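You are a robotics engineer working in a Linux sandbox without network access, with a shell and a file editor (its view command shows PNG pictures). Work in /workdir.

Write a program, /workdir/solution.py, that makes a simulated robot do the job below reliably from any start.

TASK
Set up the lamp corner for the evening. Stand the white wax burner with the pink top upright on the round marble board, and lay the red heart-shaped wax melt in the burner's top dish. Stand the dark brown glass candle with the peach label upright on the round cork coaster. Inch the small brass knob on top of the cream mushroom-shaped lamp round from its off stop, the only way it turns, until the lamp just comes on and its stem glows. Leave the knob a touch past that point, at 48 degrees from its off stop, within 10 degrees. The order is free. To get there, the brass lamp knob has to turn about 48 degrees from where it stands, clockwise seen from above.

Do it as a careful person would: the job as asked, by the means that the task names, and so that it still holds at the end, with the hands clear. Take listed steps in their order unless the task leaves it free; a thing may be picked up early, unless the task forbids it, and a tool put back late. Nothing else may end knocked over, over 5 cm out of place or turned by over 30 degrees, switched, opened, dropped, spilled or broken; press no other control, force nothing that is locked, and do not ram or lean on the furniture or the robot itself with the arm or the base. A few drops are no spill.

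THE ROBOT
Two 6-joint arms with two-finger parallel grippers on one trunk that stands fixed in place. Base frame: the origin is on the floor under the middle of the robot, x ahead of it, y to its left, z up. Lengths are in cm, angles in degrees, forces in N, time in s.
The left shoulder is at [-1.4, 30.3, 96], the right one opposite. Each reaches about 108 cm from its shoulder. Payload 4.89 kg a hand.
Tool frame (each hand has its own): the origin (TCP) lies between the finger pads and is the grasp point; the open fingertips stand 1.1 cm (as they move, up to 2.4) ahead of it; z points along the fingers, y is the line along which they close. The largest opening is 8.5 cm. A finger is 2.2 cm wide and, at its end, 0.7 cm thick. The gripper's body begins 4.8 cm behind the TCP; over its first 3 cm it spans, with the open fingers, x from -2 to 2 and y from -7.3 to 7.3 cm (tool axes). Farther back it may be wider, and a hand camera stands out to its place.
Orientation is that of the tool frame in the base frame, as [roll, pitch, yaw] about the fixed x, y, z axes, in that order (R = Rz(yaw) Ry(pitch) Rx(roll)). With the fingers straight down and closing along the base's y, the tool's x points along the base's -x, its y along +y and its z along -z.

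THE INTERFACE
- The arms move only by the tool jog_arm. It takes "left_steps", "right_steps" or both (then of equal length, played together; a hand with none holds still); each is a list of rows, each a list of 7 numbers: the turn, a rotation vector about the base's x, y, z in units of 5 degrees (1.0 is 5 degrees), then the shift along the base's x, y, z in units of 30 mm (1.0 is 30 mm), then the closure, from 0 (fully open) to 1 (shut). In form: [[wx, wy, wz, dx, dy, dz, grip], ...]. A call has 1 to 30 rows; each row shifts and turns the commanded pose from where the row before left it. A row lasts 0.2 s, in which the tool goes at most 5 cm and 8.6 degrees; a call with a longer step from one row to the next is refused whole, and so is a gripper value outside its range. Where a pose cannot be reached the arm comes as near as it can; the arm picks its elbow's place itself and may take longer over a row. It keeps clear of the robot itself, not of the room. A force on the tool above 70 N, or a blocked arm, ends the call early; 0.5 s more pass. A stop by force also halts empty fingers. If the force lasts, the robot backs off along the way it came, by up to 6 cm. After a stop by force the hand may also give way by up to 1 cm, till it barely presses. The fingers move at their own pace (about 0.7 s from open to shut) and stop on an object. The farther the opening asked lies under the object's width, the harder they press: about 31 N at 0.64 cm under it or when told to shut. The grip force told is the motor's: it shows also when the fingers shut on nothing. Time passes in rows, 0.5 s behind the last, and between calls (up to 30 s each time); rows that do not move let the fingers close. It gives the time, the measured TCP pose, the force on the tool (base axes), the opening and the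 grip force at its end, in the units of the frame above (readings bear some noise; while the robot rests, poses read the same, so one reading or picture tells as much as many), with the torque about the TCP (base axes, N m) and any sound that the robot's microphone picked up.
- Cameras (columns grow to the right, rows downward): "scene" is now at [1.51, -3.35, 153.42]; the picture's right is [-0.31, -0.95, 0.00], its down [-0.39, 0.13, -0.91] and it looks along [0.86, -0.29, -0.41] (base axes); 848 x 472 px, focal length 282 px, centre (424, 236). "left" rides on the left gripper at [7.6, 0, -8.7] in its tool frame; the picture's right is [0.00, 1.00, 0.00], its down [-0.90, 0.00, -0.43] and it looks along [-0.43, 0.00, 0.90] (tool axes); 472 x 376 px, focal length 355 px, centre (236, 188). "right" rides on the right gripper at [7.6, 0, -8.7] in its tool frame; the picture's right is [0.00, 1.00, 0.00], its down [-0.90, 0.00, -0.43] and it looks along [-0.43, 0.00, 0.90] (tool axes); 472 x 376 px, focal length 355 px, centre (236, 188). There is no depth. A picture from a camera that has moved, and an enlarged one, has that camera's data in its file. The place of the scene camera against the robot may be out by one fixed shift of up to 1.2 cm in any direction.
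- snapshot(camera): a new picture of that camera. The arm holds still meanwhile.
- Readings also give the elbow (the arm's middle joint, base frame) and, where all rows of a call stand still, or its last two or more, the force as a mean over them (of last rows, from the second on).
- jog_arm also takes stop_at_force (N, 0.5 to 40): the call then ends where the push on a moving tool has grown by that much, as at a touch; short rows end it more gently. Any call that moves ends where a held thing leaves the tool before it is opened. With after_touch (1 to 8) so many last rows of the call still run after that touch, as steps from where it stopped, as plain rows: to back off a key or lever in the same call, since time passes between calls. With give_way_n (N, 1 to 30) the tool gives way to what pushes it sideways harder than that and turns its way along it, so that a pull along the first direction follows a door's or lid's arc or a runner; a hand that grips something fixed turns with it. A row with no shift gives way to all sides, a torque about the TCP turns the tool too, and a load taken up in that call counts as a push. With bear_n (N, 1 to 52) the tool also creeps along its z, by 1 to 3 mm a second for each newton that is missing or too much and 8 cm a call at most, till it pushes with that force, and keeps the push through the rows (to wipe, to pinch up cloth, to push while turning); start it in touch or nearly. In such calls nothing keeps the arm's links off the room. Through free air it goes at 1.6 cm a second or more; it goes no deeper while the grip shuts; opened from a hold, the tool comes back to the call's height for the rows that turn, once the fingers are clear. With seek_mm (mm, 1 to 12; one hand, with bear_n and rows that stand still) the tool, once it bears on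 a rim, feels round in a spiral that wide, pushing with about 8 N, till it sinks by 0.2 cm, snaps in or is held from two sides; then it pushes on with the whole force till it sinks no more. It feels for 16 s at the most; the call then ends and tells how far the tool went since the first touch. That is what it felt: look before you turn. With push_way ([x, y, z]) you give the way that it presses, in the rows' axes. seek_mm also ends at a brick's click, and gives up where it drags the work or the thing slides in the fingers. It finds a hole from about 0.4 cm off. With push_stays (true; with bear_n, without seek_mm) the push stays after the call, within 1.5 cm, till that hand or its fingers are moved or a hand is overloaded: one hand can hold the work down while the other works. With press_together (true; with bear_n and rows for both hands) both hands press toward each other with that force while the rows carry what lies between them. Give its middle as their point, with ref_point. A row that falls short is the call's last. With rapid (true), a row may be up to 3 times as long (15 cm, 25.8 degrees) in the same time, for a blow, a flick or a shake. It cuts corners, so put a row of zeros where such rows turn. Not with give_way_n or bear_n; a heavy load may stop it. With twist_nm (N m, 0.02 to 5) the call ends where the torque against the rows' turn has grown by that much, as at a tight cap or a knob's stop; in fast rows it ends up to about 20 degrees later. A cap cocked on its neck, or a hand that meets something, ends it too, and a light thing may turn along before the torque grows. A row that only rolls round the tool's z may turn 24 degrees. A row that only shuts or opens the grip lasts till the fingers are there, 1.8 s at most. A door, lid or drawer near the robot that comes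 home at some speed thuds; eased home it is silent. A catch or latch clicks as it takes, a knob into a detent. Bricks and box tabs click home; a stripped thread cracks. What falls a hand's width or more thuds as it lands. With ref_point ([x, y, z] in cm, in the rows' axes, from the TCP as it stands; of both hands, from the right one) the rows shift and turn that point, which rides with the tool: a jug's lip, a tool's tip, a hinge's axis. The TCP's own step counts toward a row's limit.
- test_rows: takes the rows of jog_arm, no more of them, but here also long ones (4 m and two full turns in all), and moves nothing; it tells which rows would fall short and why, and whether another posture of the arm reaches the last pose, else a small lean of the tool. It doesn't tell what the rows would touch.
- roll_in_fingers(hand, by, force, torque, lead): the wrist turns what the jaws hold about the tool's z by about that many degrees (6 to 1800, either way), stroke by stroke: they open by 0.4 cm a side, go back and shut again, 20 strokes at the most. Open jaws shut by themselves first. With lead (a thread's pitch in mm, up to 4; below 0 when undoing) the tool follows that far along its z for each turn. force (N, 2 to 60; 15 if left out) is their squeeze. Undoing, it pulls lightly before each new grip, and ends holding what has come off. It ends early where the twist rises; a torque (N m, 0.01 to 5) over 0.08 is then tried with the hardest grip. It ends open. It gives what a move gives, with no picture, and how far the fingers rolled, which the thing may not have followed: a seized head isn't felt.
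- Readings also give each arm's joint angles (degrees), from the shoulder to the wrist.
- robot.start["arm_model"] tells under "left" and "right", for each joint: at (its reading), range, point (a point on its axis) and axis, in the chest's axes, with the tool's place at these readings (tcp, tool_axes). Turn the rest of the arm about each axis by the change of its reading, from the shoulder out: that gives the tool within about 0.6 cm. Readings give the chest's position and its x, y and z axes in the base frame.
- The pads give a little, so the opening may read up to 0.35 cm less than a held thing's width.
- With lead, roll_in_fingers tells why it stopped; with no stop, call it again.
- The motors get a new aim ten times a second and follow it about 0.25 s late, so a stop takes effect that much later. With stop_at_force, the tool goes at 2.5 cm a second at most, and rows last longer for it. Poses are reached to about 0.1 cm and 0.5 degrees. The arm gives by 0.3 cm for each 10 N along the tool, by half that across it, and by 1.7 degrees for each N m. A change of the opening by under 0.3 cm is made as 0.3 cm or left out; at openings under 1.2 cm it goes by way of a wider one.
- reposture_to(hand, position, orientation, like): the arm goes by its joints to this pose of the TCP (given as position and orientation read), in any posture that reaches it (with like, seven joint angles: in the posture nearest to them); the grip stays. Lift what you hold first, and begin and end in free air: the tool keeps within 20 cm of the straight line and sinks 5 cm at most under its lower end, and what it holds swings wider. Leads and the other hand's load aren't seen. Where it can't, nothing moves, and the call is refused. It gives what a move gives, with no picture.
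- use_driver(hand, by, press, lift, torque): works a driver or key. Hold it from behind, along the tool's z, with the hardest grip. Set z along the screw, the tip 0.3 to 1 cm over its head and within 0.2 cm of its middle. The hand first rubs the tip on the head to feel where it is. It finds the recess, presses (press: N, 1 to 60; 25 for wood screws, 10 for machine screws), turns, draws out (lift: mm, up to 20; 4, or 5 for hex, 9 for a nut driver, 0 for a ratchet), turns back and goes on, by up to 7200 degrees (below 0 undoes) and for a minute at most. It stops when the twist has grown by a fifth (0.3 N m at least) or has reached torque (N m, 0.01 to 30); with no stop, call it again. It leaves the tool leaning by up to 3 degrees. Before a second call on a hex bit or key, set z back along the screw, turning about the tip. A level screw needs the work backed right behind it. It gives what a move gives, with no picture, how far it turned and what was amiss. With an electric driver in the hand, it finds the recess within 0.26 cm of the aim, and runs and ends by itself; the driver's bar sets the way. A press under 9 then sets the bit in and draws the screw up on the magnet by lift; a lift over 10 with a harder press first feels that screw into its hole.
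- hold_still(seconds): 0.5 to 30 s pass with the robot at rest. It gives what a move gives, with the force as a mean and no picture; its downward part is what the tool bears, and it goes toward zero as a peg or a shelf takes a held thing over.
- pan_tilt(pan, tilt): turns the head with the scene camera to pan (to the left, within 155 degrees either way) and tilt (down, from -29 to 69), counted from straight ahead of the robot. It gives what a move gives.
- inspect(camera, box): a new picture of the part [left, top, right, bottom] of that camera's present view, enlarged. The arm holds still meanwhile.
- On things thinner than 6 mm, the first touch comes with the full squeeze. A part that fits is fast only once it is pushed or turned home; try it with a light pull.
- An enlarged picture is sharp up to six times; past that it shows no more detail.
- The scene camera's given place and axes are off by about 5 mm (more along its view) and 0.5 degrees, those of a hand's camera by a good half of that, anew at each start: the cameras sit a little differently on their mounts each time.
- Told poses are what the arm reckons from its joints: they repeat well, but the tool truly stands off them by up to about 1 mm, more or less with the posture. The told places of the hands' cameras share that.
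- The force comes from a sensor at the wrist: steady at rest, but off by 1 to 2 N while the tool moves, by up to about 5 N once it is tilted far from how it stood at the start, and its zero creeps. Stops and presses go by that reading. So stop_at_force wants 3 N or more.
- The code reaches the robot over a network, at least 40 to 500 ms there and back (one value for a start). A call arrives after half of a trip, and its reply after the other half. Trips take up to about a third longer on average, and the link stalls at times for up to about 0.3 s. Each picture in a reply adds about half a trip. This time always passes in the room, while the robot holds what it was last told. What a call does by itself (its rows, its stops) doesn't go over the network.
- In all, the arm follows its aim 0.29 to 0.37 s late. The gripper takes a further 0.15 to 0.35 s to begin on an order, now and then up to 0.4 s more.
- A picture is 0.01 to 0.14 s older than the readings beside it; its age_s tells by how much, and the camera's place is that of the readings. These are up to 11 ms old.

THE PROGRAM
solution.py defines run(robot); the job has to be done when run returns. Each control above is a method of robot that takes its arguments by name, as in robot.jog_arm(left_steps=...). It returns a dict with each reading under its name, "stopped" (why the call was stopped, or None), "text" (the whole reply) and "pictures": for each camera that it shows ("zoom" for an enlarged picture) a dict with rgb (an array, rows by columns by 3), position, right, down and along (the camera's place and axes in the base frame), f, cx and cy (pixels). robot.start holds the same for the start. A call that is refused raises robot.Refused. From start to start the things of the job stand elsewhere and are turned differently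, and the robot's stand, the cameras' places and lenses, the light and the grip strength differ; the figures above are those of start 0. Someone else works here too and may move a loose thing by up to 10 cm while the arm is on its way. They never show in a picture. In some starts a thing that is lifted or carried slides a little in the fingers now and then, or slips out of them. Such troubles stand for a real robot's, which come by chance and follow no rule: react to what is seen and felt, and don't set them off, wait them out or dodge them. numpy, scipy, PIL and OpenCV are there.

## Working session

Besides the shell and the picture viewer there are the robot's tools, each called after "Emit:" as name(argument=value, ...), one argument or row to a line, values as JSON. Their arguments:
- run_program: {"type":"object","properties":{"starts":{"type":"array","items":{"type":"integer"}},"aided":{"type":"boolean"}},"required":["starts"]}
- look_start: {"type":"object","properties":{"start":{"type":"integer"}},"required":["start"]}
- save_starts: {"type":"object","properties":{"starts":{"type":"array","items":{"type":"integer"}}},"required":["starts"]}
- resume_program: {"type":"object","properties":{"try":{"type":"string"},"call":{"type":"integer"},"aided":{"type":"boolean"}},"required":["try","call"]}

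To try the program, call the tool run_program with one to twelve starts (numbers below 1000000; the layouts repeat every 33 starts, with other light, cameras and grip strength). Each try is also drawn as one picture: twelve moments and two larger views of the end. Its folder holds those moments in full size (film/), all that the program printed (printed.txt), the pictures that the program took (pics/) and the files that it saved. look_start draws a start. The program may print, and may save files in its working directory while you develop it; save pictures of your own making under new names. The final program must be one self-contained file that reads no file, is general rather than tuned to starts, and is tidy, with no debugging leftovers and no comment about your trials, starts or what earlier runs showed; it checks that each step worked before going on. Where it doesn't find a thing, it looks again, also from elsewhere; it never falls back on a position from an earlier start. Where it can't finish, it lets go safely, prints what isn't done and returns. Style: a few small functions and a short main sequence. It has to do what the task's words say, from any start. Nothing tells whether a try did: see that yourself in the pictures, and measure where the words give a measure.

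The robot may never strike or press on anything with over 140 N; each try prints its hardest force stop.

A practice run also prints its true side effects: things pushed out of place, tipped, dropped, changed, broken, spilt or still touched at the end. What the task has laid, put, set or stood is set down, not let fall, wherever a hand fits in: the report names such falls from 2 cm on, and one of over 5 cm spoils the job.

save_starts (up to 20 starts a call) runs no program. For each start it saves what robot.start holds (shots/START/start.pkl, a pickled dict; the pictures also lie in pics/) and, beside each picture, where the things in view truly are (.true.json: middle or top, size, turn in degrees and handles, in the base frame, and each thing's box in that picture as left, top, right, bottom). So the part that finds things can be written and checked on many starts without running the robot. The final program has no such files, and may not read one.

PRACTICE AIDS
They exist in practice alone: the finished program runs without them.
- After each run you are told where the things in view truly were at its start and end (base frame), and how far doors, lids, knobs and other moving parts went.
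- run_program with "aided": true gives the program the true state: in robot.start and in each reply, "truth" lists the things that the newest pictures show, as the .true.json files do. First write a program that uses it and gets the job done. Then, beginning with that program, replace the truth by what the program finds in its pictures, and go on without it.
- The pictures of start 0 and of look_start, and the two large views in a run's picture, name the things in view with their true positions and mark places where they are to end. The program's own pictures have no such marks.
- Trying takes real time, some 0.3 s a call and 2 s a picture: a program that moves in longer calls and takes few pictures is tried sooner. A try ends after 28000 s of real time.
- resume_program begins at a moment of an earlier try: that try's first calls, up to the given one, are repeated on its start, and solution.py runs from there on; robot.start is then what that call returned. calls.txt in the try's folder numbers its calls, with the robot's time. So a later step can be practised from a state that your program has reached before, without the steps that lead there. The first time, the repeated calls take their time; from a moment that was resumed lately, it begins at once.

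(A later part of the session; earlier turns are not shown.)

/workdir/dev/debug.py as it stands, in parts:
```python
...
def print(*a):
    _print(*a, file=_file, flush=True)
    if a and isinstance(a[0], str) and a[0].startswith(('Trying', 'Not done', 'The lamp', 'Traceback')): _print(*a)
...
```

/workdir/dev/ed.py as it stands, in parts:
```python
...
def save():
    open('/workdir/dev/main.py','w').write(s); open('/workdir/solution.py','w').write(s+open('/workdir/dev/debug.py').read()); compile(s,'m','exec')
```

View /workdir/my/z.png

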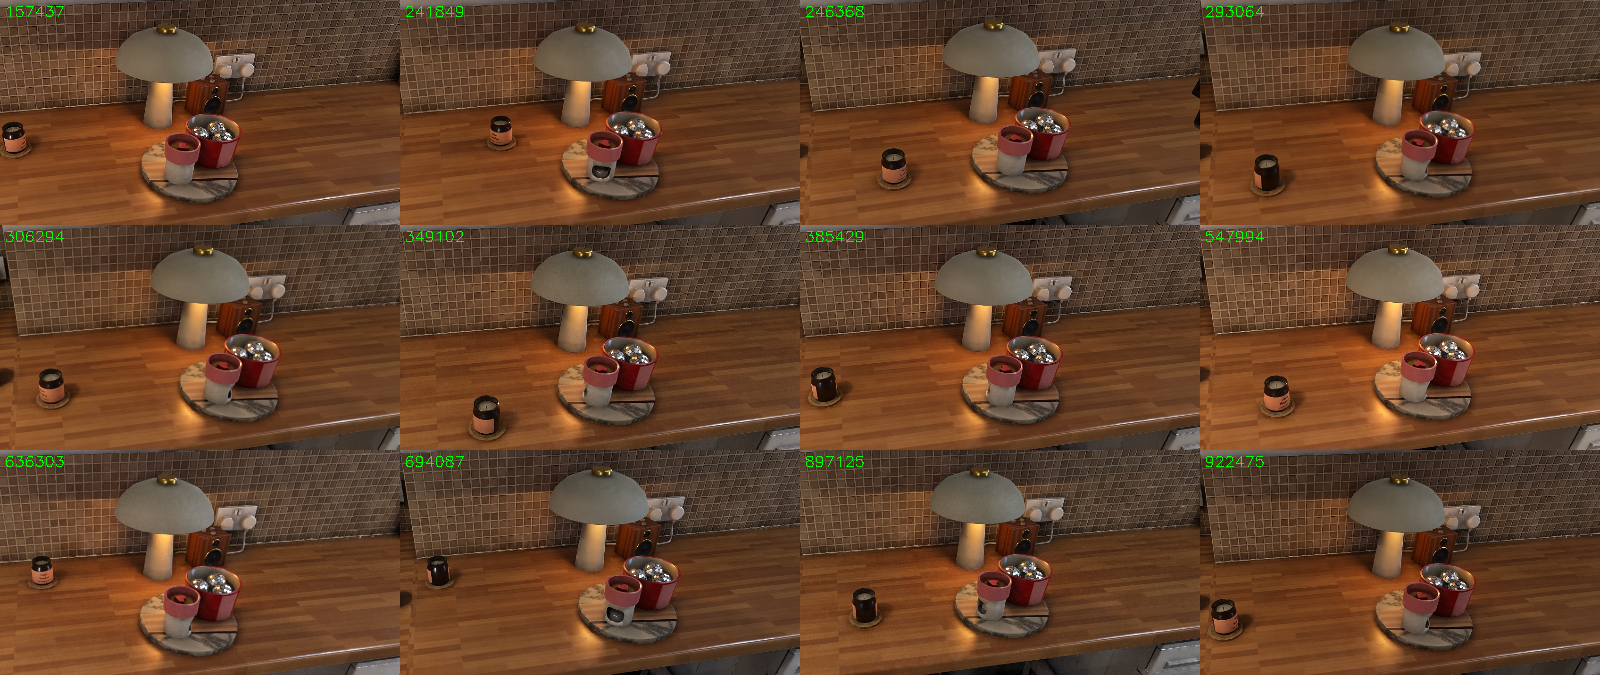

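```bash
cd /workdir && cmp dev/main.py solution.py && wc -l solution.py && cat solution.py
```

```text
831 solution.py
"""Set up the lamp corner: burner on the board, melt in the burner, candle on the coaster, lamp on.

Lengths are in cm and angles in degrees, in the base frame. A thing's place is the middle of its foot.
"""
from collections import namedtuple
from contextlib import suppress
from itertools import product

import cv2
import numpy as np
from scipy.ndimage import map_coordinates
from scipy.spatial.transform import Rotation

X, Y, Z = np.eye(3)
# The counter's height, the stretch of it that is searched, and the corners of three enlarged head views of that.
COUNTER = 91.0
WORK_MIDDLE, WORK_HALF = np.array([82.0, -18.0, COUNTER]), np.array([30.0, 48.0])
SCENE_VIEWS = ([[54, 26, 91], [54, -6, 91], [104, 30, 102], [104, -14, 102]],
               [[54, 0, 91], [54, -32, 91], [104, -4, 102], [104, -45, 102]],
               [[56, -22, 91], [56, -58, 91], [100, -20, 129], [100, -62, 129]])
# How far off a place may be that only the head camera has seen.
SCENE_ERROR = 3.0
# The knob's goal, how near is near enough and the longest stroke; its height, and the hand's tilt and heading at it.
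KNOB_GOAL, KNOB_NEAR, KNOB_STROKE = 48.0, 3.0, 25.0
KNOB_TOP, KNOB_TILT, KNOB_HEADING = 32.0, 70.0, 22.0

# Outer shapes as upright cylinders (radius, bottom, top), and tops to stand on (radius, height).
SHAPES = {"board": [(12.8, 0, 1.6)], "pot": [(7.2, 0, 9.6)], "coaster": [(4.6, 0, 0.6)],
          "burner": [(4.3, 0, 10.5)], "candle": [(3.2, 0, 7.2)], "melt": [(1.7, 0, 1.2)], "mug": [(6.0, 0, 8.5)],
          "lamp": [(4.0, 0, 22), (15.5, 21, 26), (12, 26, 29), (7, 29, 32)]}
TOPS = {"burner": (3.0, 8.4), "board": (12.8, 1.6), "coaster": (4.6, 0.6)}
STANDS_ON = {"melt": ("burner", "board", "coaster"), "burner": ("board", "coaster"),
             "candle": ("board", "coaster"), "pot": ("board",)}
# Opening on the way in, and the least and most that it reads with the thing held.
JAWS = {"burner": (2.3, 0.25, 1.0), "melt": (5.2, 1.0, 3.5), "candle": (8.5, 6.0, 6.8), "lamp": (8.5, 5.2, 6.1)}
FULL_OPENING = 8.5
# Heights over the grip: where the fingertips clear the thing, of the lift, and of the arrival over the new spot.
HEIGHTS = {"burner": (3.5, 3.5, 1.9), "melt": (3.5, 2.8, 3.8), "candle": (6.0, 2.8, 2.2)}
# How far a thing can slide down in the fingers and still be held.
SLIDE = {"burner": 2.0, "melt": 1.4, "candle": 2.3}
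# How far the joints keep off their limits in a pose that is planned ahead, and on a move.
PLAN_SPARE, MOVE_SPARE = np.array([10, 10, 22, 10, 10, 5]), np.array([5, 5, 8, 5, 5, 1.5])
# The balls that stand for the arm are generous, so a grip in a tight place may overlap a neighbour by this much.
LEAST_GAP = -1.0
# Outline of a black finger pad of the open gripper, in the tool frame.
PAD = np.array([[1.1, 4.85, -2.72], [1.1, 4.33, -2.72], [1.1, 4.34, 0.62], [1.1, 4.1, 0.62],
                [-0.85, 4.25, 1.0], [-1.07, 4.25, 0.72], [-1.07, 4.25, -1.5]])

Pose = namedtuple("Pose", "p R")
Grip = namedtuple("Grip", "tilt side")  # the fingers' lean, and which wall of the burner's dish they take


class Trouble(Exception):
    """A step did not go as planned."""


# ---------------------------------------------------------------- geometry

def turn(axis, degrees):
    return cv2.Rodrigues(np.radians(degrees) * np.asarray(axis, float))[0]


def level(heading):
    return turn(Z, heading)[:, 0]


def attitude(heading, tilt, spin=0):
    """Fingers leaning from straight down by tilt towards heading; spin 180 puts the camera on top."""
    return turn(Z, heading) @ turn(Y, -tilt) @ np.diag([-1.0, 1.0, -1.0]) @ turn(Z, spin)


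def rotation_between(start, end):
    return Rotation.from_matrix(end @ start.T).as_rotvec(degrees=True)


def apart(a, b):
    return np.linalg.norm((np.asarray(a) - b)[..., :2], axis=-1)


def ramp(values, zero, one):
    return np.clip((values - zero) / (one - zero), 0, 1)


def shifted(pose, by):
    return Pose(pose.p + by, pose.R)


def poses_along(start, points, end_R, step):
    """Poses a row apart on the straight legs through the points, with a rest at each corner."""
    corners = np.array([start.p, *points])
    lengths = np.linalg.norm(np.diff(corners, axis=0), axis=1) + 1e-6
    shares = np.r_[0, np.cumsum(lengths)] / lengths.sum()
    swing = rotation_between(start.R, end_R)
    poses = []
    for i, length in enumerate(lengths):
        rows = max(length / step, np.linalg.norm(swing) * (shares[i + 1] - shares[i]) / 7)
        for t in [*np.linspace(0, 1, int(rows) + 2)[1:], 1]:
            poses.append(Pose(corners[i] + t * (corners[i + 1] - corners[i]),
                              turn(swing, shares[i] + t * (shares[i + 1] - shares[i])) @ start.R))
    return poses


# ---------------------------------------------------------------- seeing

def project(picture, points):
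    d = np.asarray(points, float) - picture["position"]
    depth = np.maximum(d @ picture["along"], 1e-3)
    return np.stack([picture["cx"] + picture["f"] * (d @ picture["right"]) / depth,
                     picture["cy"] + picture["f"] * (d @ picture["down"]) / depth], -1)


def colours(picture):
    """Per pixel: how far it belongs to each colour class (0 to 1), and logarithmic brightness."""
    if "colours" not in picture:
        rgb = cv2.GaussianBlur(picture["rgb"].astype(np.float32), (0, 0), 0.7) / 255
        hue, sat, val = cv2.split(cv2.cvtColor(rgb, cv2.COLOR_RGB2HSV))
        hue = (hue + 90) % 360 - 90
        lit, log = ramp(val, 0.06, 0.12), np.log(rgb + 0.04)
        rosy = ramp(hue, 17, 10) * ramp(hue, -45, -30) * ramp(sat, 0.25, 0.38) * lit
        picture["colours"] = {
            "rosy": rosy,
            "red": rosy * ramp(sat, 0.6, 0.74),
            "wood": ramp(hue, 10, 17) * ramp(hue, 44, 36) * ramp(sat, 0.38, 0.52) * lit,
            "yellow": ramp(hue, 26, 34) * ramp(hue, 75, 62) * ramp(sat, 0.45, 0.6) * lit,
            "teal": ramp(hue, 120, 145) * ramp(hue, 215, 195) * ramp(sat, 0.25, 0.4) * lit,
            "grey": ramp(sat, 0.58, 0.45) * lit,
            "cool": np.clip(log[..., 1] - log[..., 0], -0.7, 0),
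            "light": log[..., 0],
            "log": log,
            "seen": np.ones_like(val)}
    return picture["colours"]


class TopView:
    """A picture redrawn on level planes. Each measure is a map over the places where a thing might stand."""

    def __init__(self, picture, middle, half, cell):
        self.picture, self.floor, self.cell = picture, middle[2], cell
        xs, ys = (m + np.arange(-h, h + cell / 2, cell) for m, h in zip(middle, np.broadcast_to(half, 2)))
        self.places = np.stack(np.meshgrid(xs, ys, [self.floor], indexing="ij"), -1)[:, :, 0]
        self.pixels = {}

    def layer(self, colour, height):
        if height not in self.pixels:
            self.pixels[height] = project(self.picture, self.places + height * Z).astype(np.float32) - 0.5
        border = cv2.BORDER_REPLICATE if colour in ("cool", "light", "log") else cv2.BORDER_CONSTANT
        return cv2.remap(colours(self.picture)[colour], self.pixels[height], None, cv2.INTER_LINEAR, borderMode=border)

    def band(self, inner, outer):
        n = int(outer / self.cell) + 1
        x, y = np.mgrid[-n:n + 1, -n:n + 1] * self.cell
        r, soft = np.hypot(x, y), self.cell / 2
        weight = ramp(outer - r, -soft, soft) * ramp(r - inner, -soft, soft)
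        return weight / weight.sum(), np.arctan2(y, x)

    def ring(self, colour, height, inner, outer):
        """Mean of the colour between two radii."""
        return cv2.filter2D(self.layer(colour, height), -1, self.band(inner, outer)[0])

    def step(self, colour, height, radius, width=0.4):
        """How much more of the colour lies just inside the radius than just outside."""
        return self.ring(colour, height, radius - width, radius) - self.ring(colour, height, radius, radius + width)

    def circle(self, height, radius):
        """How much of a circle is drawn by edges of any colour."""
        layer = self.layer("log", height)
        gx, gy = (cv2.Sobel(layer, -1, *order) / (8 * self.cell) for order in ((0, 1), (1, 0)))
        xx, yy, xy = ((a * b).sum(-1) for a, b in ((gx, gx), (gy, gy), (gx, gy)))
        weight, angle = self.band(radius - 0.06, radius + 0.06)
        return (cv2.filter2D((xx - yy) / (xx + yy + 0.6), -1, weight * np.cos(2 * angle))
                + cv2.filter2D(2 * xy / (xx + yy + 0.6), -1, weight * np.sin(2 * angle)))


# Likenesses: maps of how well each place of a top view fits the thing's colours and outline.

def like_board(v):
    outline = 0.8 * v.step("grey", 1.6, 12.75) + v.circle(1.6, 12.75)
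    return outline * ramp(v.ring("grey", 1.6, 0, 12), 0.1, 0.25) * ramp(v.ring("wood", 0, 13.5, 15), 0.15, 0.4)


def like_pot(v):
    rim = v.ring("rosy", 9.2, 6.7, 7.1)
    outline = rim - (v.ring("rosy", 9.2, 6.0, 6.5) + v.ring("rosy", 9.2, 7.3, 7.8)) / 2 + v.circle(9.2, 7.1)
    return outline * ramp(rim, 0.1, 0.4) * ramp(v.ring("grey", 9.2, 0, 6), 0.2, 0.5)


def like_coaster(v):
    line = v.ring("cool", 0.6, 3.72, 3.98)
    contrast = np.minimum(line - v.ring("cool", 0.6, 3.3, 3.6), line - v.ring("cool", 0.6, 4.1, 4.45))
    return 9 * contrast * ramp(v.ring("wood", 0.6, 4.1, 4.5), 0.2, 0.5)


def like_burner(v):
    outline = v.step("rosy", 10.5, 4.25) + v.step("rosy", 6.1, 4.2) + v.step("yellow", 8.4, 2.83) + v.circle(10.5, 4.25)
    dish, rim = v.ring("yellow", 8.4, 1.5, 2.8), v.ring("rosy", 10.5, 3.8, 4.2)
    return outline / 2 * ramp(dish, 0.03, 0.15) * ramp(rim, 0.3, 0.6)


def like_candle(v):
    outline = v.circle(7.2, 2.8) + v.circle(5.8, 2.5) + v.circle(0.2, 3.15) - v.step("light", 7.2, 2.8, 0.25)
    dark = v.ring("light", 5.0, 3.5, 5.5) - v.ring("light", 6.2, 2.6, 3.1)
    return (outline / 2 * ramp(v.ring("grey", 5.8, 0, 2.4), 0.2, 0.5) * ramp(dark, 0, 0.3)
            * ramp(v.ring("wood", 3.0, 4.5, 6.0), 0.15, 0.45))


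def like_melt(v):
    round_it = {colour: v.ring(colour, 0.6, 2.0, 2.6) for colour in ("red", "rosy", "seen")}
    return v.ring("red", 0.6, 0, 1.3) - 2 * round_it["red"] - round_it["rosy"] - (1 - round_it["seen"])


def like_mug(v):
    return v.ring("teal", 4.0, 0, 3.8) + v.step("teal", 0.5, 3.6, 0.6) + v.step("teal", 8.0, 3.75, 0.6)


def like_lamp(v):
    knob = v.step("yellow", KNOB_TOP, 2.65, 0.3) + v.step("yellow", KNOB_TOP - 1.5, 2.85, 0.3)
    return 2 * knob * ramp(v.ring("yellow", 31.2, 0, 2.5), 0.3, 0.6) * ramp(v.ring("grey", 29, 5, 9), 0.2, 0.5)


LIKENESS = {"board": like_board, "pot": like_pot, "mug": like_mug, "burner": like_burner,
            "coaster": like_coaster, "candle": like_candle, "melt": like_melt, "lamp": like_lamp}
LIKE_ENOUGH = 0.4


def best_match(name, picture, middle, radius, cell, taken=()):
    """The score and the place of the best likeness within the radius round middle, at its height."""
    view = TopView(picture, middle, radius + SHAPES[name][0][0] + 6, cell)
    allowed = (apart(view.places, middle) <= radius) & (abs(view.places - WORK_MIDDLE)[..., :2] < WORK_HALF).all(-1)
    for place, size in taken:
        allowed &= apart(view.places, place) > size
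    scores = np.where(allowed, LIKENESS[name](view), 0)
    best = np.unravel_index(scores.argmax(), scores.shape)
    return scores[best], view.places[best].copy()


def find(name, pictures, regions, taken):
    """The thing's place in the first region where a picture shows it, or None. Regions are (middle, radius)."""
    for middle, radius in regions:
        matches = [(*best_match(name, picture, middle, radius, 0.2, taken), picture) for picture in pictures]
        score, place, picture = max(matches, key=lambda match: match[0])
        if score > LIKE_ENOUGH:
            return best_match(name, picture, place, 0.4, 0.05)[1]
    return None


def brightness(picture, points):
    return map_coordinates(colours(picture)["light"], np.moveaxis(project(picture, points) - 0.5, -1, 0)[::-1], order=1)


def mount_error(picture, pose):
    """How far a hand camera sits off its told place (tool axes), from where it sees the open fingers."""
    light, shift = colours(picture)["light"], np.zeros(3)
    shares = np.linspace(0.2, 0.8, 6)[:, None, None, None]
    for step, pixels in ((0.12, 1.7), (0.02, 0.9)):
        shifts, score = shift + np.mgrid[-10:11, -10:11, -10:11].reshape(3, -1).T * step, 0
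        for pad in (PAD, PAD[::-1] * [1, -1, 1]):
            corners = project(picture, pose.p + (pad - shifts[:, None]) @ pose.R.T) - 0.5
            sides = np.diff(corners, axis=1)
            out = sides[..., ::-1] * [-pixels, pixels] / np.linalg.norm(sides, axis=-1, keepdims=True)
            edge = corners[:, :-1] + shares * sides
            outer, inner = (map_coordinates(light, (edge + s * out).T[::-1], order=1) for s in (1, -1))
            score = score + np.tanh(2 * (outer - inner)).mean((0, 2)) / 2
        shift = shifts[score.argmax()]
    return shift if score.max() > 0.4 else None


def melt_outline(picture, place):
    """Points round the melt's footprint."""
    view = TopView(picture, place, 2.4, 0.04)
    inside = np.minimum(view.layer("red", 0.15), view.layer("red", 1.05)) > 0.4
    contours = cv2.findContours(inside.astype(np.uint8), cv2.RETR_EXTERNAL, cv2.CHAIN_APPROX_NONE)[0]
    if not contours:
        raise Trouble("the melt's outline is not clear")
    columns, rows = max(contours, key=cv2.contourArea)[:, 0].T
    return view.places[rows, columns]


def pointer_bearing(picture, lamp):
    """Direction of the dark line on the knob, counted clockwise from above."""
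    angles, radii = np.radians(np.arange(360.0)), np.linspace(1.0, 2.2, 13)[:, None, None]
    points = lamp + KNOB_TOP * Z + radii * np.stack([np.cos(angles), -np.sin(angles), 0 * angles], -1)
    light = brightness(picture, points).mean(0)
    dark = np.median(light) - light
    if dark.max() < 0.2:
        raise Trouble("the knob's pointer is not to be seen")
    return np.angle(np.sum(np.maximum(dark - dark.max() / 2, 0) * np.exp(1j * angles)), deg=True)


def stem_glows(picture, lamp):
    """Whether the lamp's stem is clearly brighter than its shade."""
    def light(low, high, aside=0):
        return np.median(brightness(picture, lamp + aside * Y + np.linspace(low * Z, high * Z, 9)))

    return max(light(9, 14, aside) for aside in (-2.5, 0, 2.5)) - light(20, 25) > 0.25


# ---------------------------------------------------------------- arms

class Hand:
    """One arm with its gripper and camera: readings, kinematics and plain moves."""

    def __init__(self, robot, side):
        self.robot, self.side, self.reply = robot, side, robot.start
        model = robot.start["arm_model"][side]
        self.moving = np.any(model["axis"], axis=1)
        self.axes, self.pivots, self.zero, self.limits = (
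            np.array(model[key], float)[self.moving] for key in ("axis", "point", "at", "range"))
        self.axes /= np.linalg.norm(self.axes, axis=1, keepdims=True)
        self.pivots += robot.start["chest position"]
        self.tool = Pose(np.add(model["tcp"], robot.start["chest position"]), np.transpose(model["tool_axes"]))
< truncated lines 313-526 >
..., PLAN_SPARE) if planning else (hand.read("joint angles")[hand.moving], MOVE_SPARE)
        least = np.inf
        for pose in poses:
            joints = hand.solve(pose, joints, spare)
            if joints is None:
                return -np.inf
            middles, radii = hand.balls(pose, joints, float(hand.read("opening")) if jaw is None else jaw)
            widths = np.zeros_like(radii)
            least = min(least, (middles[10:, 2] - radii[10:] - COUNTER).min())
            if hand.load:
                middles = np.vstack([middles, pose.p + pose.R @ hand.foot])
                radii, widths = np.r_[radii, 0], np.r_[widths, SHAPES[hand.load][0][0]]
            beside = np.linalg.norm(middles[:, None, :2] - shapes[:, :2], axis=-1) - shapes[:, 2] - widths[:, None]
            over = np.maximum(middles[:, None, 2] - shapes[:, 4], shapes[:, 3] - middles[:, None, 2])
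            least = min(least, (np.hypot(np.maximum(beside, 0), np.maximum(over, 0)) - radii[:, None]).min())
        return least

    def take_way(self, hand, goal, ways, step, room):
        """Follow the first of the ways (lists of via points) that has the room, or else the widest."""
        at_ends = self.clearance(hand, [hand.pose]), max(self.clearance(hand, [goal]), LEAST_GAP)
        room = min([room] + [gap - 0.15 for gap in at_ends if gap > -np.inf])
        widest, chosen = 0.4 if room > 0.4 else min(room, LEAST_GAP), None
        for way in ways:
            poses = poses_along(hand.pose, [*way, goal.p], goal.R, step)
            gap = self.clearance(hand, poses)
            if gap > widest:
                widest, chosen = gap, poses
                if gap >= room:
                    break
        if chosen is None:
            raise Trouble(f"the {hand.side} arm has no clear way")
        if not (hand.follow_in_legs if hand.load == "candle" else hand.follow)(chosen):
            raise Trouble(f"the {hand.side} arm was stopped: {hand.reply['stopped']}")

    def travel(self, hand, goal):
        """Move the empty hand, by way of higher and nearer points if things are in the way."""
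        start = hand.pose
        ways = [[]] + [[pose.p + up * Z - back * level(hand.bearing(pose.p)) for pose in (start, goal)]
                       for up, back in ((6, 3), (12, 8), (4, 14), (20, 16), (10, 28))]
        self.take_way(hand, goal, ways, 4.0, 4.0)

    def carry(self, hand, goal):
        """Move the load low over the counter, round things rather than over them, and rise late."""
        a, b = hand.pose.p, goal.p
        across = np.cross(Z, b - a) / max(apart(a, b), 1e-6)
        bends = [a + (b - a) * [share, share, 0] + aside * across
                 for aside in (0, 5, -5, 10, -10, 16, -16) for share in (0.7, 0.5, 0.3, 0.85, 0.15, 0)]
        ways = [[bend, np.r_[bend[:2], b[2]]] for bend in bends if bend[0] > min(a[0], b[0], 68) - 0.1]
        ways += [[np.r_[p[:2], max(a[2], b[2]) + up] for p in (a, b)] for up in (2, 6, 10)]
        self.take_way(hand, goal, ways, 1.7, 2.0)

    def park(self, hands):
        """Bring the hands back beside the robot, fingers down, out of the head's view and each other's way."""
        for hand in hands:
            if np.linalg.norm(hand.pose.p - hand.parked.p) > 1:
                if hand.pose.R[2, 0] > 0.3:
                    self.travel(hand, hand.turning)
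                self.travel(hand, hand.parked)

    def take_turn(self, hand):
        self.park([other for other in self.hands if other is not hand])

    def best_heading(self, hand, name, place, grip, ignore, rise, outline=None):
        """The cost and the heading of the best way to have the hand on the thing at this place."""
        best = (np.inf, None)
        for offset in sorted(range(-75, 76, 15), key=abs):
            cost, heading = abs(offset) / 10, hand.bearing(place) + offset
            pose = grip_pose(name, place, heading, grip)
            if outline is not None:
                across = outline @ pose.R[:, 1]
                cost += 8 * abs((outline[across.argmax()] - outline[across.argmin()]) @ level(heading))
            if cost < best[0]:
                poses = [pose, shifted(pose, rise * Z), hover_pose(pose)]
                gap = self.clearance(hand, poses, ignore, JAWS[name][0], planning=True)
                if gap > LEAST_GAP:
                    best = min(best, (cost + 15 * max(0, 2.5 - gap), heading))
        return best

    def plan(self, name, support, spot, outline):
        """The hand, the grip and the headings with which the thing is best taken and set down."""
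        place = self.at[name]
        under = [top for top in STANDS_ON[name] if top in self.at and apart(self.at[top], place) < TOPS[top][0]]
        own = [name, "melt"] if "melt" in self.at and apart(self.at["melt"], place) < 3 else [name]
        best = (np.inf,)
        for tilt, hand, side in product(range(0, 56, 5), self.hands, (1, -1) if name == "burner" else (0,)):
            grip = Grip(tilt, side)
            if tilt / 2 < best[0]:
                cost_to, to = self.best_heading(hand, name, spot, grip, [*own, support], 2.5)
                if tilt / 2 + cost_to < best[0]:
                    cost_from, start = self.best_heading(hand, name, place, grip, own + under, 3.5, outline)
                    best = min(best, (tilt / 2 + cost_to + cost_from, hand, grip, start, to), key=lambda plan: plan[0])
        if best[0] == np.inf:
            raise Trouble(f"no hand can bring the {name} to the {support}")
        return best[1:]

    def pick_up(self, hand, name, heading, grip):
        """Come down to the thing, looking twice whether it is still there, then grip it and lift it."""
        expected, (clear, lift, _) = self.at[name], HEIGHTS[name]
        self.take_turn(hand)
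        self.travel(hand, hover_pose(grip_pose(name, expected, heading, grip)))
        picture = self.glance(hand, name)
        if apart(self.at[name], expected) > 1.5:
            raise Trouble(f"the {name} has been moved")
        place = self.at[name]
        if name == "melt":
            outline = melt_outline(picture, place) @ turn(Z, heading)
            place = turn(Z, heading) @ (outline.max(0) + outline.min(0)) / 2
        pose = grip_pose(name, place, heading, grip)
        hand.jaw = JAWS[name][0]
        hand.go(shifted(pose, clear * Z))
        self.glance(hand, name)
        if apart(self.at[name], place) > 0.9:
            raise Trouble(f"the {name} has been moved")
        if hand.feel_down(pose) > 0.5:
            raise Trouble(f"the fingers met something on their way to the {name}")
        hand.set_jaw(0)
        if not hand.holds(name):
            raise Trouble(f"the fingers missed the {name}")
        hand.load, hand.foot = name, (place - hand.pose.p) @ hand.pose.R
        hand.lifted_at = shifted(hand.pose, lift * Z)
        hand.go(hand.lifted_at, 0.8)

    def set_down(self, hand, support, spot_on, heading, grip):
        """Carry the load over its spot, look whether that is still there, and lower it till it stands."""
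        name, arrival = hand.load, HEIGHTS[hand.load][2]
        for _ in range(3):
            spot = spot_on(self)
            self.carry(hand, grip_pose(name, spot + arrival * Z, heading, grip))
            self.glance(hand, None if support == "board" else support)
            if apart(spot_on(self), spot) < 1.0:
                break
        else:
            raise Trouble(f"the {support} does not stay in its place")
        spot = spot_on(self)
        hand.go(grip_pose(name, spot + arrival * Z, heading, grip), 0.8)
        early = hand.feel_down(grip_pose(name, spot - Z, heading, grip), 0.3) - 1
        if not -0.5 < early < SLIDE[name]:
            hand.go(shifted(hand.pose, arrival * Z), 0.8)
            raise Trouble(f"the {name} did not touch down at the height of the {support}")
        self.at[name] = spot
        self.let_go(hand)
        self.glance(hand, name)

    def rise(self, hand, goal, step):
        """Go up to the goal, or as little short of it, towards the shoulder, as the arm's reach demands."""
        for back in (0, 1, 2, 4, 6, 9, 12):
            pose = shifted(goal, -back * level(hand.bearing(goal.p)))
            if self.clearance(hand, [pose]) > -np.inf:
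                return hand.go(pose, step)

    def let_go(self, hand):
        """Open the fingers a little, and draw the hand up and back."""
        pose, play, hand.load = hand.pose, 0.9 if hand.load == "melt" else 1.8, None
        hand.set_jaw(max(hand.jaw, hand.read("opening") + play))
        self.rise(hand, shifted(pose, 3.5 * Z), 1.0)
        hand.jaw = FULL_OPENING
        self.rise(hand, hover_pose(pose), 2.0)

    def recover(self):
        """Put what is still held back where it came from, and get the hands free."""
        for hand in self.hands:
            if hand.load and hand.lifted_at:
                with suppress(Trouble):
                    hand.rest()
                    self.carry(hand, hand.lifted_at)
            if hand.load:
                foot = hand.pose.p + hand.pose.R @ hand.foot
                hand.feel_down(shifted(hand.pose, (COUNTER - 1.0 - foot[2]) * Z), 0.3)
            if hand.jaw < FULL_OPENING or hand.pose.p[2] < COUNTER + 14:
                self.let_go(hand)


# ---------------------------------------------------------------- the steps

def align_head(corner):
    """Correct the scene camera's told place by the pot, as a hand camera sees it."""
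    rough = corner.at.get("pot")
    if rough is not None and "board" in corner.at:
        corner.look_at("pot")
        ray, error = rough + 9.2 * Z - corner.overview[0]["position"], corner.at["pot"] - rough
        if np.linalg.norm(error) > 8:
            raise Trouble("the pot has been moved")
        corner.head_shift = error - ray * (error @ ray) / (ray @ ray)
        corner.at.clear()
    return True


def spot_on_board(corner):
    """The most central place on the board that leaves a gap to the pot."""
    offsets = np.mgrid[-7:7.1:0.25, -7:7.1:0.25, 0:1].reshape(3, -1).T
    places = corner.top_of("board") + offsets[np.argsort(abs(offsets).max(1) + 0.1 * apart(offsets, 0 * Z))]
    return places[np.argmax(apart(places, corner.at["pot"]) > 13.6)] if "pot" in corner.at else places[0]


def put(corner, name, support, spot_on, tolerance):
    """Bring the thing onto its support; tell whether it stood there already."""
    corner.look_at(support)
    picture = corner.look_at(name)
    place, top = corner.at[name], corner.top_of(support)
    if abs(place[2] - top[2]) < 0.1 and apart(place, top) < tolerance:
        return True
    outline = melt_outline(picture, place) if name == "melt" else None
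    hand, grip, heading_from, heading_to = corner.plan(name, support, spot_on(corner), outline)
    corner.pick_up(hand, name, heading_from, grip)
    corner.set_down(hand, support, spot_on, heading_to, grip)
    return False


def stand_burner(corner):
    return put(corner, "burner", "board", spot_on_board, 7.5)


def lay_melt(corner):
    return put(corner, "melt", "burner", lambda corner: corner.top_of("burner"), 2.2)


def stand_candle(corner):
    return put(corner, "candle", "coaster", lambda corner: corner.top_of("coaster"), 1.2)


def knob_pose(hand, lamp, back=0.0, up=0.0, swing=0.0):
    """The hand at the knob from the side, camera on top; or behind, above or swung round from there."""
    R = attitude(hand.bearing(lamp) + KNOB_HEADING + swing, KNOB_TILT, 180)
    return Pose(lamp + (KNOB_TOP + 0.15 + up) * Z - back * R[:, 2], R)


def face_lamp(corner, hand):
    """Bring the hand before the knob, searching along the wall for the lamp if need be."""
    corner.travel(hand, hand.turning)
    for y in (-45, -20, 5):
        if "lamp" not in corner.at:
            corner.travel(hand, knob_pose(hand, np.array([100, y, COUNTER]), back=30, up=4))
            corner.glance(hand)
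    if "lamp" not in corner.at:
        raise Trouble("the lamp is nowhere to be seen")
    corner.travel(hand, knob_pose(hand, corner.at["lamp"], back=22, up=6))
    corner.glance(hand, "lamp")


def knob_angle(corner, hand):
    """Look at the knob from close by; tell how far it stands from its off stop."""
    hand.go(knob_pose(hand, corner.at["lamp"], back=6, up=3.5), 3.0)
    bearing = pointer_bearing(corner.glance(hand, "lamp"), corner.at["lamp"])
    if corner.off_bearing is None:
        corner.off_bearing = bearing
    return (bearing - corner.off_bearing + 180) % 360 - 180


def inch_knob(hand, lamp, by):
    """One stroke: take the knob by its sides and swing the hand slowly round the knob's axis."""
    hand.go(knob_pose(hand, lamp, up=2.2, swing=by / 2))
    if hand.feel_down(knob_pose(hand, lamp, swing=by / 2)) < 0.4:
        hand.set_jaw(0)
        if hand.holds("lamp"):
            rows = int(abs(by) / 2) + 1
            hand.jog([(-by / rows * Z, 0 * Z)] * rows, twist_nm=0.8)
        hand.set_jaw(FULL_OPENING)
    hand.go(shifted(hand.pose, 2.2 * Z), 1.0)


def light_lamp(corner):
    """Inch the knob to its goal; tell whether it stood there already, with the stem glowing."""
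    hand, lamp = corner.hands[0], corner.at.get("lamp")
    if abs(KNOB_GOAL - corner.knob) < KNOB_NEAR and lamp is not None and stem_glows(corner.overview[-1], lamp):
        return True
    face_lamp(corner, hand)
    for _ in range(6):
        corner.knob = knob_angle(corner, hand)
        if abs(KNOB_GOAL - corner.knob) < KNOB_NEAR:
            break
        inch_knob(hand, corner.at["lamp"], np.clip(KNOB_GOAL - corner.knob, -KNOB_STROKE, KNOB_STROKE))
    hand.go(knob_pose(hand, corner.at["lamp"], back=22, up=6), 3.0)
    return False


def clear_hands(corner):
    """Tell whether both hands are empty and parked."""
    return all(hand.load is None and apart(hand.pose.p, hand.parked.p) < 2 for hand in corner.hands)


STEPS = {"the burner on the board": stand_burner, "the melt in the burner's dish": lay_melt,
         "the candle on the coaster": stand_candle, "the lamp lit, with its knob at 48 degrees": light_lamp}


def attempt(corner, step):
    """Work on a step till a look confirms it; tell how many rounds of work it took, or None."""
    for rounds in range(6):
        try:
            corner.recover()
            corner.survey()
            if step(corner):
                return rounds
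        except (Trouble, corner.robot.Refused) as trouble:
            print(f"Trying again: {trouble}")
    return None


def run(robot):
    """Do the steps, and go over them again till one whole pass finds nothing left to do."""
    corner = Corner(robot)
    attempt(corner, align_head)
    for _ in range(3):
        rounds = {aim: attempt(corner, step) for aim, step in STEPS.items()}
        if not any(rounds.values()):
            break
    attempt(corner, clear_hands)
    undone = [aim for aim in STEPS if rounds[aim] is None]
    print("Not done: " + "; ".join(undone) if undone else "The lamp corner is set up.")
```

Emit:
run_program(
  starts=[290168,713405,458821,830977],
)

```text
start 290168: the program ran to its end; ended at 327 s after 188 calls; force stops 0; side effects: none; picture: runs/019_start290168/film.png
truly, at the start (base frame, cm): wax burner middle [80.7, -7.1, 96.3], turned 19.0 degrees; marble board top [73.2, -37.5, 92.6], turned 180.0 degrees; wax melt middle [61.4, -5.3, 91.6], turned -79.0 degrees; wax burner dish top [80.7, -7.1, 99.4], turned 19.0 degrees; jar candle middle [61.3, 6.8, 94.6], turned 161.0 degrees; cork coaster middle [72.2, 8.5, 91.3], turned 177.0 degrees; brass lamp knob middle [99.3, -37.2, 122.2], turned to 0.0 degrees (shut 0.0, open 90.0)
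truly, at the end (base frame, cm): wax burner middle [69.4, -33.3, 97.9], turned 4.0 degrees; marble board top [73.2, -37.5, 92.6], turned 180.0 degrees; wax melt middle [69.3, -33.2, 101.6], turned -104.0 degrees; wax burner dish top [69.4, -33.3, 101.0], turned 4.0 degrees; jar candle middle [72.4, 8.4, 95.2], turned 167.0 degrees; cork coaster middle [72.2, 8.5, 91.3], turned 177.0 degrees; brass lamp knob middle [99.3, -37.2, 122.2], turned to 48.0 degrees (shut 0.0, open 90.0)
truly, parts that move: brass lamp knob turns from 0 (shut) to 90 (open) degrees: 0 at the start, 0 to 48.1 on the way, 48 at the end; speaker play button slides from 0 (shut) to 3 (open) mm: -0 at the start, -0 to -0 on the way, -0 at the end; volume down button slides from 0 (shut) to 3 (open) mm: -0 at the start, -0 to -0 on the way, -0 at the end; pod lid turns from 0 (shut) to 95 (open) degrees: -0 at the start, -0 to -0 on the way, -0 at the end; volume up button slides from 0 (shut) to 3 (open) mm: -0 at the start, -0 to -0 on the way, -0 at the end
The lamp corner is set up.

start 713405: the program ran to its end; ended at 312 s after 189 calls; force stops 0; side effects: none; picture: runs/019_start713405/film.png
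truly, at the start (base frame, cm): wax burner middle [79.1, -14.9, 96.3], turned -30.0 degrees; marble board top [73.2, -37.5, 92.6], turned 180.0 degrees; wax melt middle [65.6, -14.6, 91.6], turned 35.0 degrees; wax burner dish top [79.1, -14.9, 99.4], turned -30.0 degrees; jar candle middle [59.5, 7.1, 94.6], turned 104.0 degrees; cork coaster middle [77.0, 7.0, 91.3], turned -66.0 degrees
truly, at the end (base frame, cm): wax burner middle [69.2, -33.1, 97.9], turned -42.0 degrees; marble board top [73.2, -37.5, 92.6], turned 180.0 degrees; wax melt middle [69.4, -33.3, 101.6], turned 34.0 degrees; wax burner dish top [69.2, -33.1, 101.0], turned -42.0 degrees; jar candle middle [77.1, 6.9, 95.2], turned 112.0 degrees; cork coaster middle [77.0, 7.0, 91.3], turned -66.0 degrees; brass lamp knob middle [99.3, -37.2, 122.2], turned to 48.2 degrees (shut 0.0, open 90.0)
truly, parts that move: brass lamp knob turns from 0 (shut) to 90 (open) degrees: 0 at the start, 0 to 48.2 on the way, 48.2 at the end; speaker play button slides from 0 (shut) to 3 (open) mm: -0 at the start, -0 to -0 on the way, -0 at the end; volume down button slides from 0 (shut) to 3 (open) mm: -0 at the start, -0 to -0 on the way, -0 at the end; pod lid turns from 0 (shut) to 95 (open) degrees: -0 at the start, -0 to -0 on the way, -0 at the end; volume up button slides from 0 (shut) to 3 (open) mm: -0 at the start, -0 to -0 on the way, -0 at the end
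The lamp corner is set up.

start 458821: the program ran to its end; ended at 303 s after 188 calls; force stops 0; side effects: none; picture: runs/019_start458821/film.png
truly, at the start (base frame, cm): wax burner middle [65.1, 0.4, 96.3], turned -167.0 degrees; marble board top [73.2, -42.5, 92.6], turned -180.0 degrees; wax melt middle [67.6, -24.8, 91.6], turned -100.0 degrees; wax burner dish top [65.1, 0.4, 99.4], turned -167.0 degrees; jar candle middle [59.8, 10.6, 94.6], turned 104.0 degrees; cork coaster middle [80.1, 7.3, 91.3], turned -107.0 degrees; brass lamp knob middle [99.3, -42.2, 122.2], turned to 0.0 degrees (shut 0.0, open 90.0)
truly, at the end (base frame, cm): wax burner middle [69.5, -38.1, 97.9], turned 162.0 degrees; marble board top [73.2, -42.5, 92.6], turned -180.0 degrees; wax melt middle [69.2, -38.4, 101.6], turned -66.0 degrees; wax burner dish top [69.5, -38.1, 101.0], turned 162.0 degrees; jar candle middle [80.1, 7.3, 95.2], turned 109.0 degrees; cork coaster middle [80.1, 7.3, 91.3], turned -107.0 degrees; brass lamp knob middle [99.3, -42.2, 122.2], turned to 46.9 degrees (shut 0.0, open 90.0)
truly, parts that move: brass lamp knob turns from 0 (shut) to 90 (open) degrees: 0 at the start, 0 to 46.9 on the way, 46.9 at the end; speaker play button slides from 0 (shut) to 3 (open) mm: -0 at the start, -0 to -0 on the way, -0 at the end; volume up button slides from 0 (shut) to 3 (open) mm: -0 at the start, -0 to -0 on the way, -0 at the end; volume down button slides from 0 (shut) to 3 (open) mm: -0 at the start, -0 to -0 on the way, -0 at the end; pod lid turns from 0 (shut) to 95 (open) degrees: -0 at the start, -0 to -0 on the way, -0 at the end; top baking drawer slides from 0 (shut) to 390 (open) mm: 0 at the start, 0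 to 0 on the way, 0 at the end; left socket switch turns from -10 (shut) to 10 (open) degrees: 10 at the start, 10 to 10 on the way, 10 at the end
The lamp corner is set up.

start 830977: the program ran to its end; ended at 415 s after 233 calls; force stops 0; side effects: none; picture: runs/019_start830977/film.png
truly, at the start (base frame, cm): wax burner middle [97.0, 0.4, 96.3], turned 167.0 degrees; marble board top [78.2, -37.5, 92.6], turned -180.0 degrees; wax melt middle [87.9, -17.9, 91.6], turned 75.0 degrees; wax burner dish top [97.0, 0.4, 99.4], turned 167.0 degrees; jar candle middle [71.8, 14.3, 94.6], turned -21.0 degrees; cork coaster middle [80.7, -5.9, 91.3], turned 142.0 degrees
truly, at the end (base frame, cm): wax burner middle [74.9, -33.0, 97.9], turned -177.0 degrees; marble board top [78.2, -37.5, 92.6], turned -180.0 degrees; wax melt middle [75.0, -33.2, 101.6], turned 62.0 degrees; wax burner dish top [74.9, -33.0, 101.0], turned -177.0 degrees; jar candle middle [80.6, -5.9, 95.2], turned -36.0 degrees; cork coaster middle [80.7, -5.9, 91.3], turned 141.0 degrees; brass lamp knob middle [104.3, -37.2, 122.2], turned to 46.7 degrees (shut 0.0, open 90.0)
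truly, parts that move: brass lamp knob turns from 0 (shut) to 90 (open) degrees: 0 at the start, 0 to 46.7 on the way, 46.7 at the end; speaker play button slides from 0 (shut) to 3 (open) mm: -0 at the start, -0 to -0 on the way, -0 at the end; volume down button slides from 0 (shut) to 3 (open) mm: -0 at the start, -0 to -0 on the way, -0 at the end; volume up button slides from 0 (shut) to 3 (open) mm: -0 at the start, -0 to -0 on the way, -0 at the end; pod lid turns from 0 (shut) to 95 (open) degrees: -0 at the start, -0 to -0 on the way, -0 at the end; top baking drawer slides from 0 (shut) to 390 (open) mm: 0 at the start, 0 to 0 on the way, 0 at the end
Trying again: the burner slipped out of the fingers
Trying again: the burner slipped out of the fingers
The lamp corner is set up.
```

```bash
cd /workdir && for s in 290168 713405 458821 830977; do ls runs/019_start$s/film | tr '\n' ' '; echo; done; cat runs/019_start830977/printed.txt; python3 -c "
from PIL import Image
for s in (290168,713405,458821,830977):
    print(Image.open(f'runs/019_start{s}/film.png').size)
"; grep -n -i -E "slip|left the|stopped" runs/019_start830977/calls.txt | head
```

```text
00_0s.png 01_21s.png 02_51s.png 03_74s.png 04_93s.png 05_124s.png 06_138s.png 07_178s.png 08_217s.png 09_269s.png 10_300s.png 11_327s.png 
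00_0s.png 01_21s.png 02_48s.png 03_70s.png 04_91s.png 05_117s.png 06_133s.png 07_169s.png 08_212s.png 09_249s.png 10_281s.png 11_312s.png 
00_0s.png 01_21s.png 02_52s.png 03_66s.png 04_88s.png 05_112s.png 06_134s.png 07_171s.png 08_202s.png 09_240s.png 10_272s.png 11_303s.png 
00_0s.png 01_21s.png 02_57s.png 03_80s.png 04_109s.png 05_135s.png 06_177s.png 07_219s.png 08_260s.png 09_313s.png 10_383s.png 11_415s.png 
Trying again: the burner slipped out of the fingers
Trying again: the burner slipped out of the fingers
The lamp corner is set up.
(1280, 1000)
(1280, 1000)
(1280, 1000)
(1280, 1000)
```

View /workdir/runs/019_start830977/film.png

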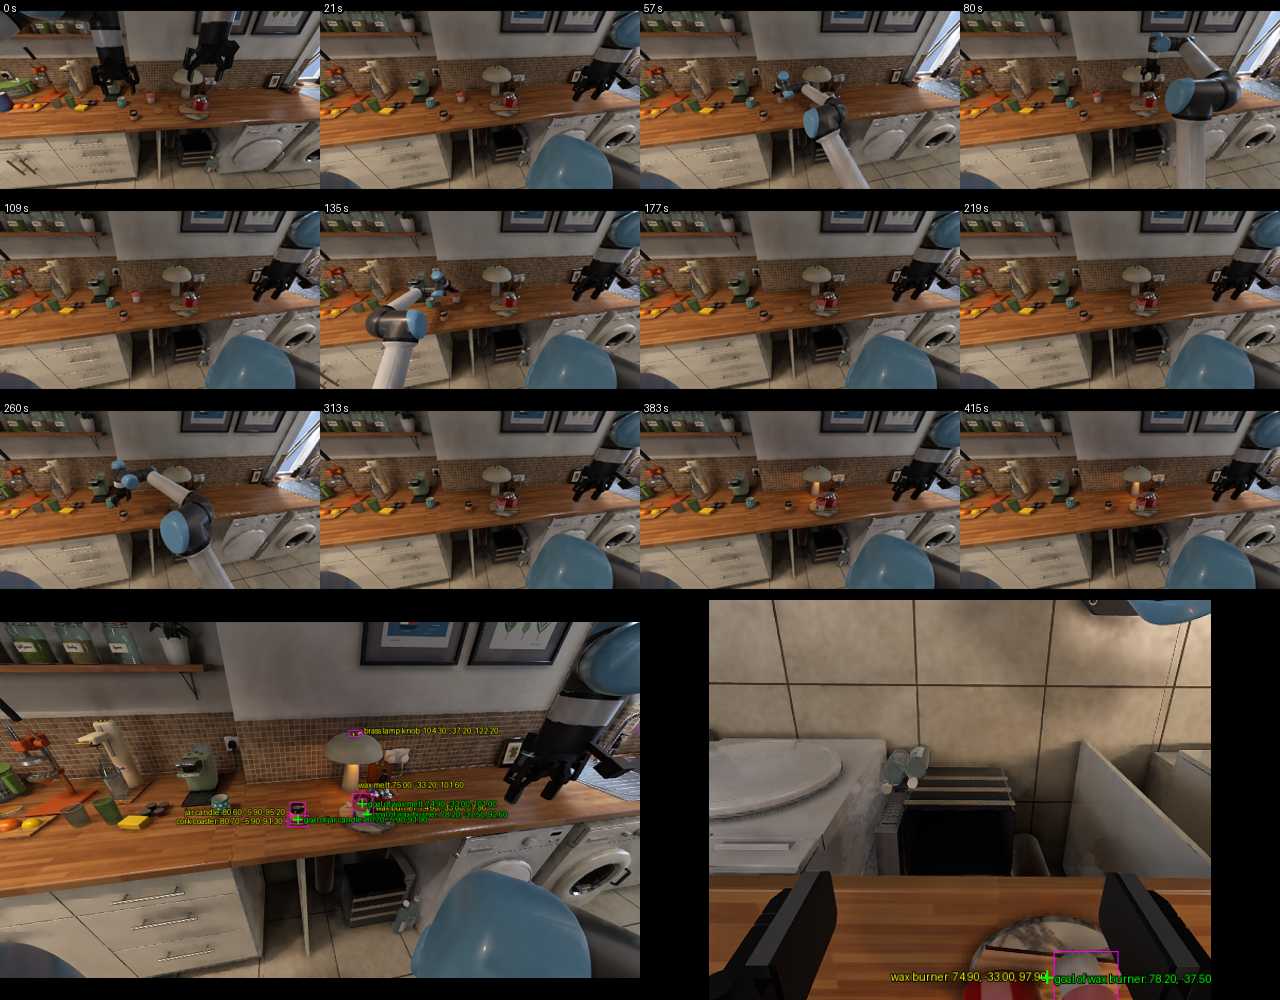

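```bash
cd /workdir && ls runs/019_start830977 && cut -c1-200 runs/019_start830977/calls.txt | sed -n 15,85p; python3 -c "
from PIL import Image
S=(290168,713405,458821,830977)
out=Image.new('RGB',(1400,900))
import glob
for i,s in enumerate(S):
    f=sorted(glob.glob(f'runs/019_start{s}/film/11_*.png'))[0]
    im=Image.open(f); print(im.size)
    w,h=im.size
    out.paste(im.crop((int(.38*w),int(.25*h),int(.68*w),int(.65*h))).resize((700,450),Image.LANCZOS),((i%2)*700,(i//2)*450))
out.save('my/last4.png')
"
```

```text
calls.txt
film
film.png
pics
printed.txt
solution.py
15 30.9 s jog_arm
16 30.9 s snapshot
17 34.9 s jog_arm
18 39.8 s jog_arm
19 39.9 s snapshot
20 46.4 s jog_arm
21 51.5 s jog_arm
22 51.6 s snapshot
23 54.0 s jog_arm
24 54.1 s snapshot
25 57.0 s jog_arm
26 58.3 s jog_arm
27 60.1 s jog_arm
28 61.5 s jog_arm
29 63.2 s jog_arm
30 65.3 s jog_arm
31 70.3 s jog_arm
32 70.3 s snapshot
33 70.5 s inspect
34 70.6 s inspect
35 70.7 s inspect
36 79.8 s jog_arm
37 79.9 s snapshot
38 83.8 s jog_arm
39 88.5 s jog_arm
40 88.5 s snapshot
41 91.5 s jog_arm
42 91.6 s snapshot
43 94.0 s jog_arm
44 94.1 s snapshot
45 96.7 s jog_arm
46 98.0 s jog_arm
47 99.6 s jog_arm
48 100.9 s jog_arm
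49 102.6 s jog_arm
50 104.7 s jog_arm
51 109.4 s jog_arm
52 109.5 s snapshot
53 109.6 s inspect
54 109.8 s inspect
55 109.9 s inspect
56 118.5 s jog_arm
57 118.6 s snapshot
58 122.4 s jog_arm
59 127.2 s jog_arm
60 127.2 s snapshot
61 130.2 s jog_arm
62 130.3 s snapshot
63 132.7 s jog_arm
64 132.8 s snapshot
65 135.4 s jog_arm
66 136.9 s jog_arm
67 138.8 s jog_arm
68 145.6 s jog_arm
69 146.8 s jog_arm
70 146.9 s snapshot
71 148.2 s jog_arm
72 150.5 s jog_arm
73 151.7 s jog_arm
74 153.2 s jog_arm
75 154.9 s jog_arm
76 157.0 s jog_arm
77 157.1 s snapshot
78 162.9 s jog_arm
79 163.0 s snapshot
80 163.1 s inspect
81 163.2 s inspect
82 163.3 s inspect
83 171.2 s jog_arm
84 171.3 s snapshot
85 173.3 s jog_arm
(640, 400)
(640, 400)
(640, 400)
(640, 400)
```

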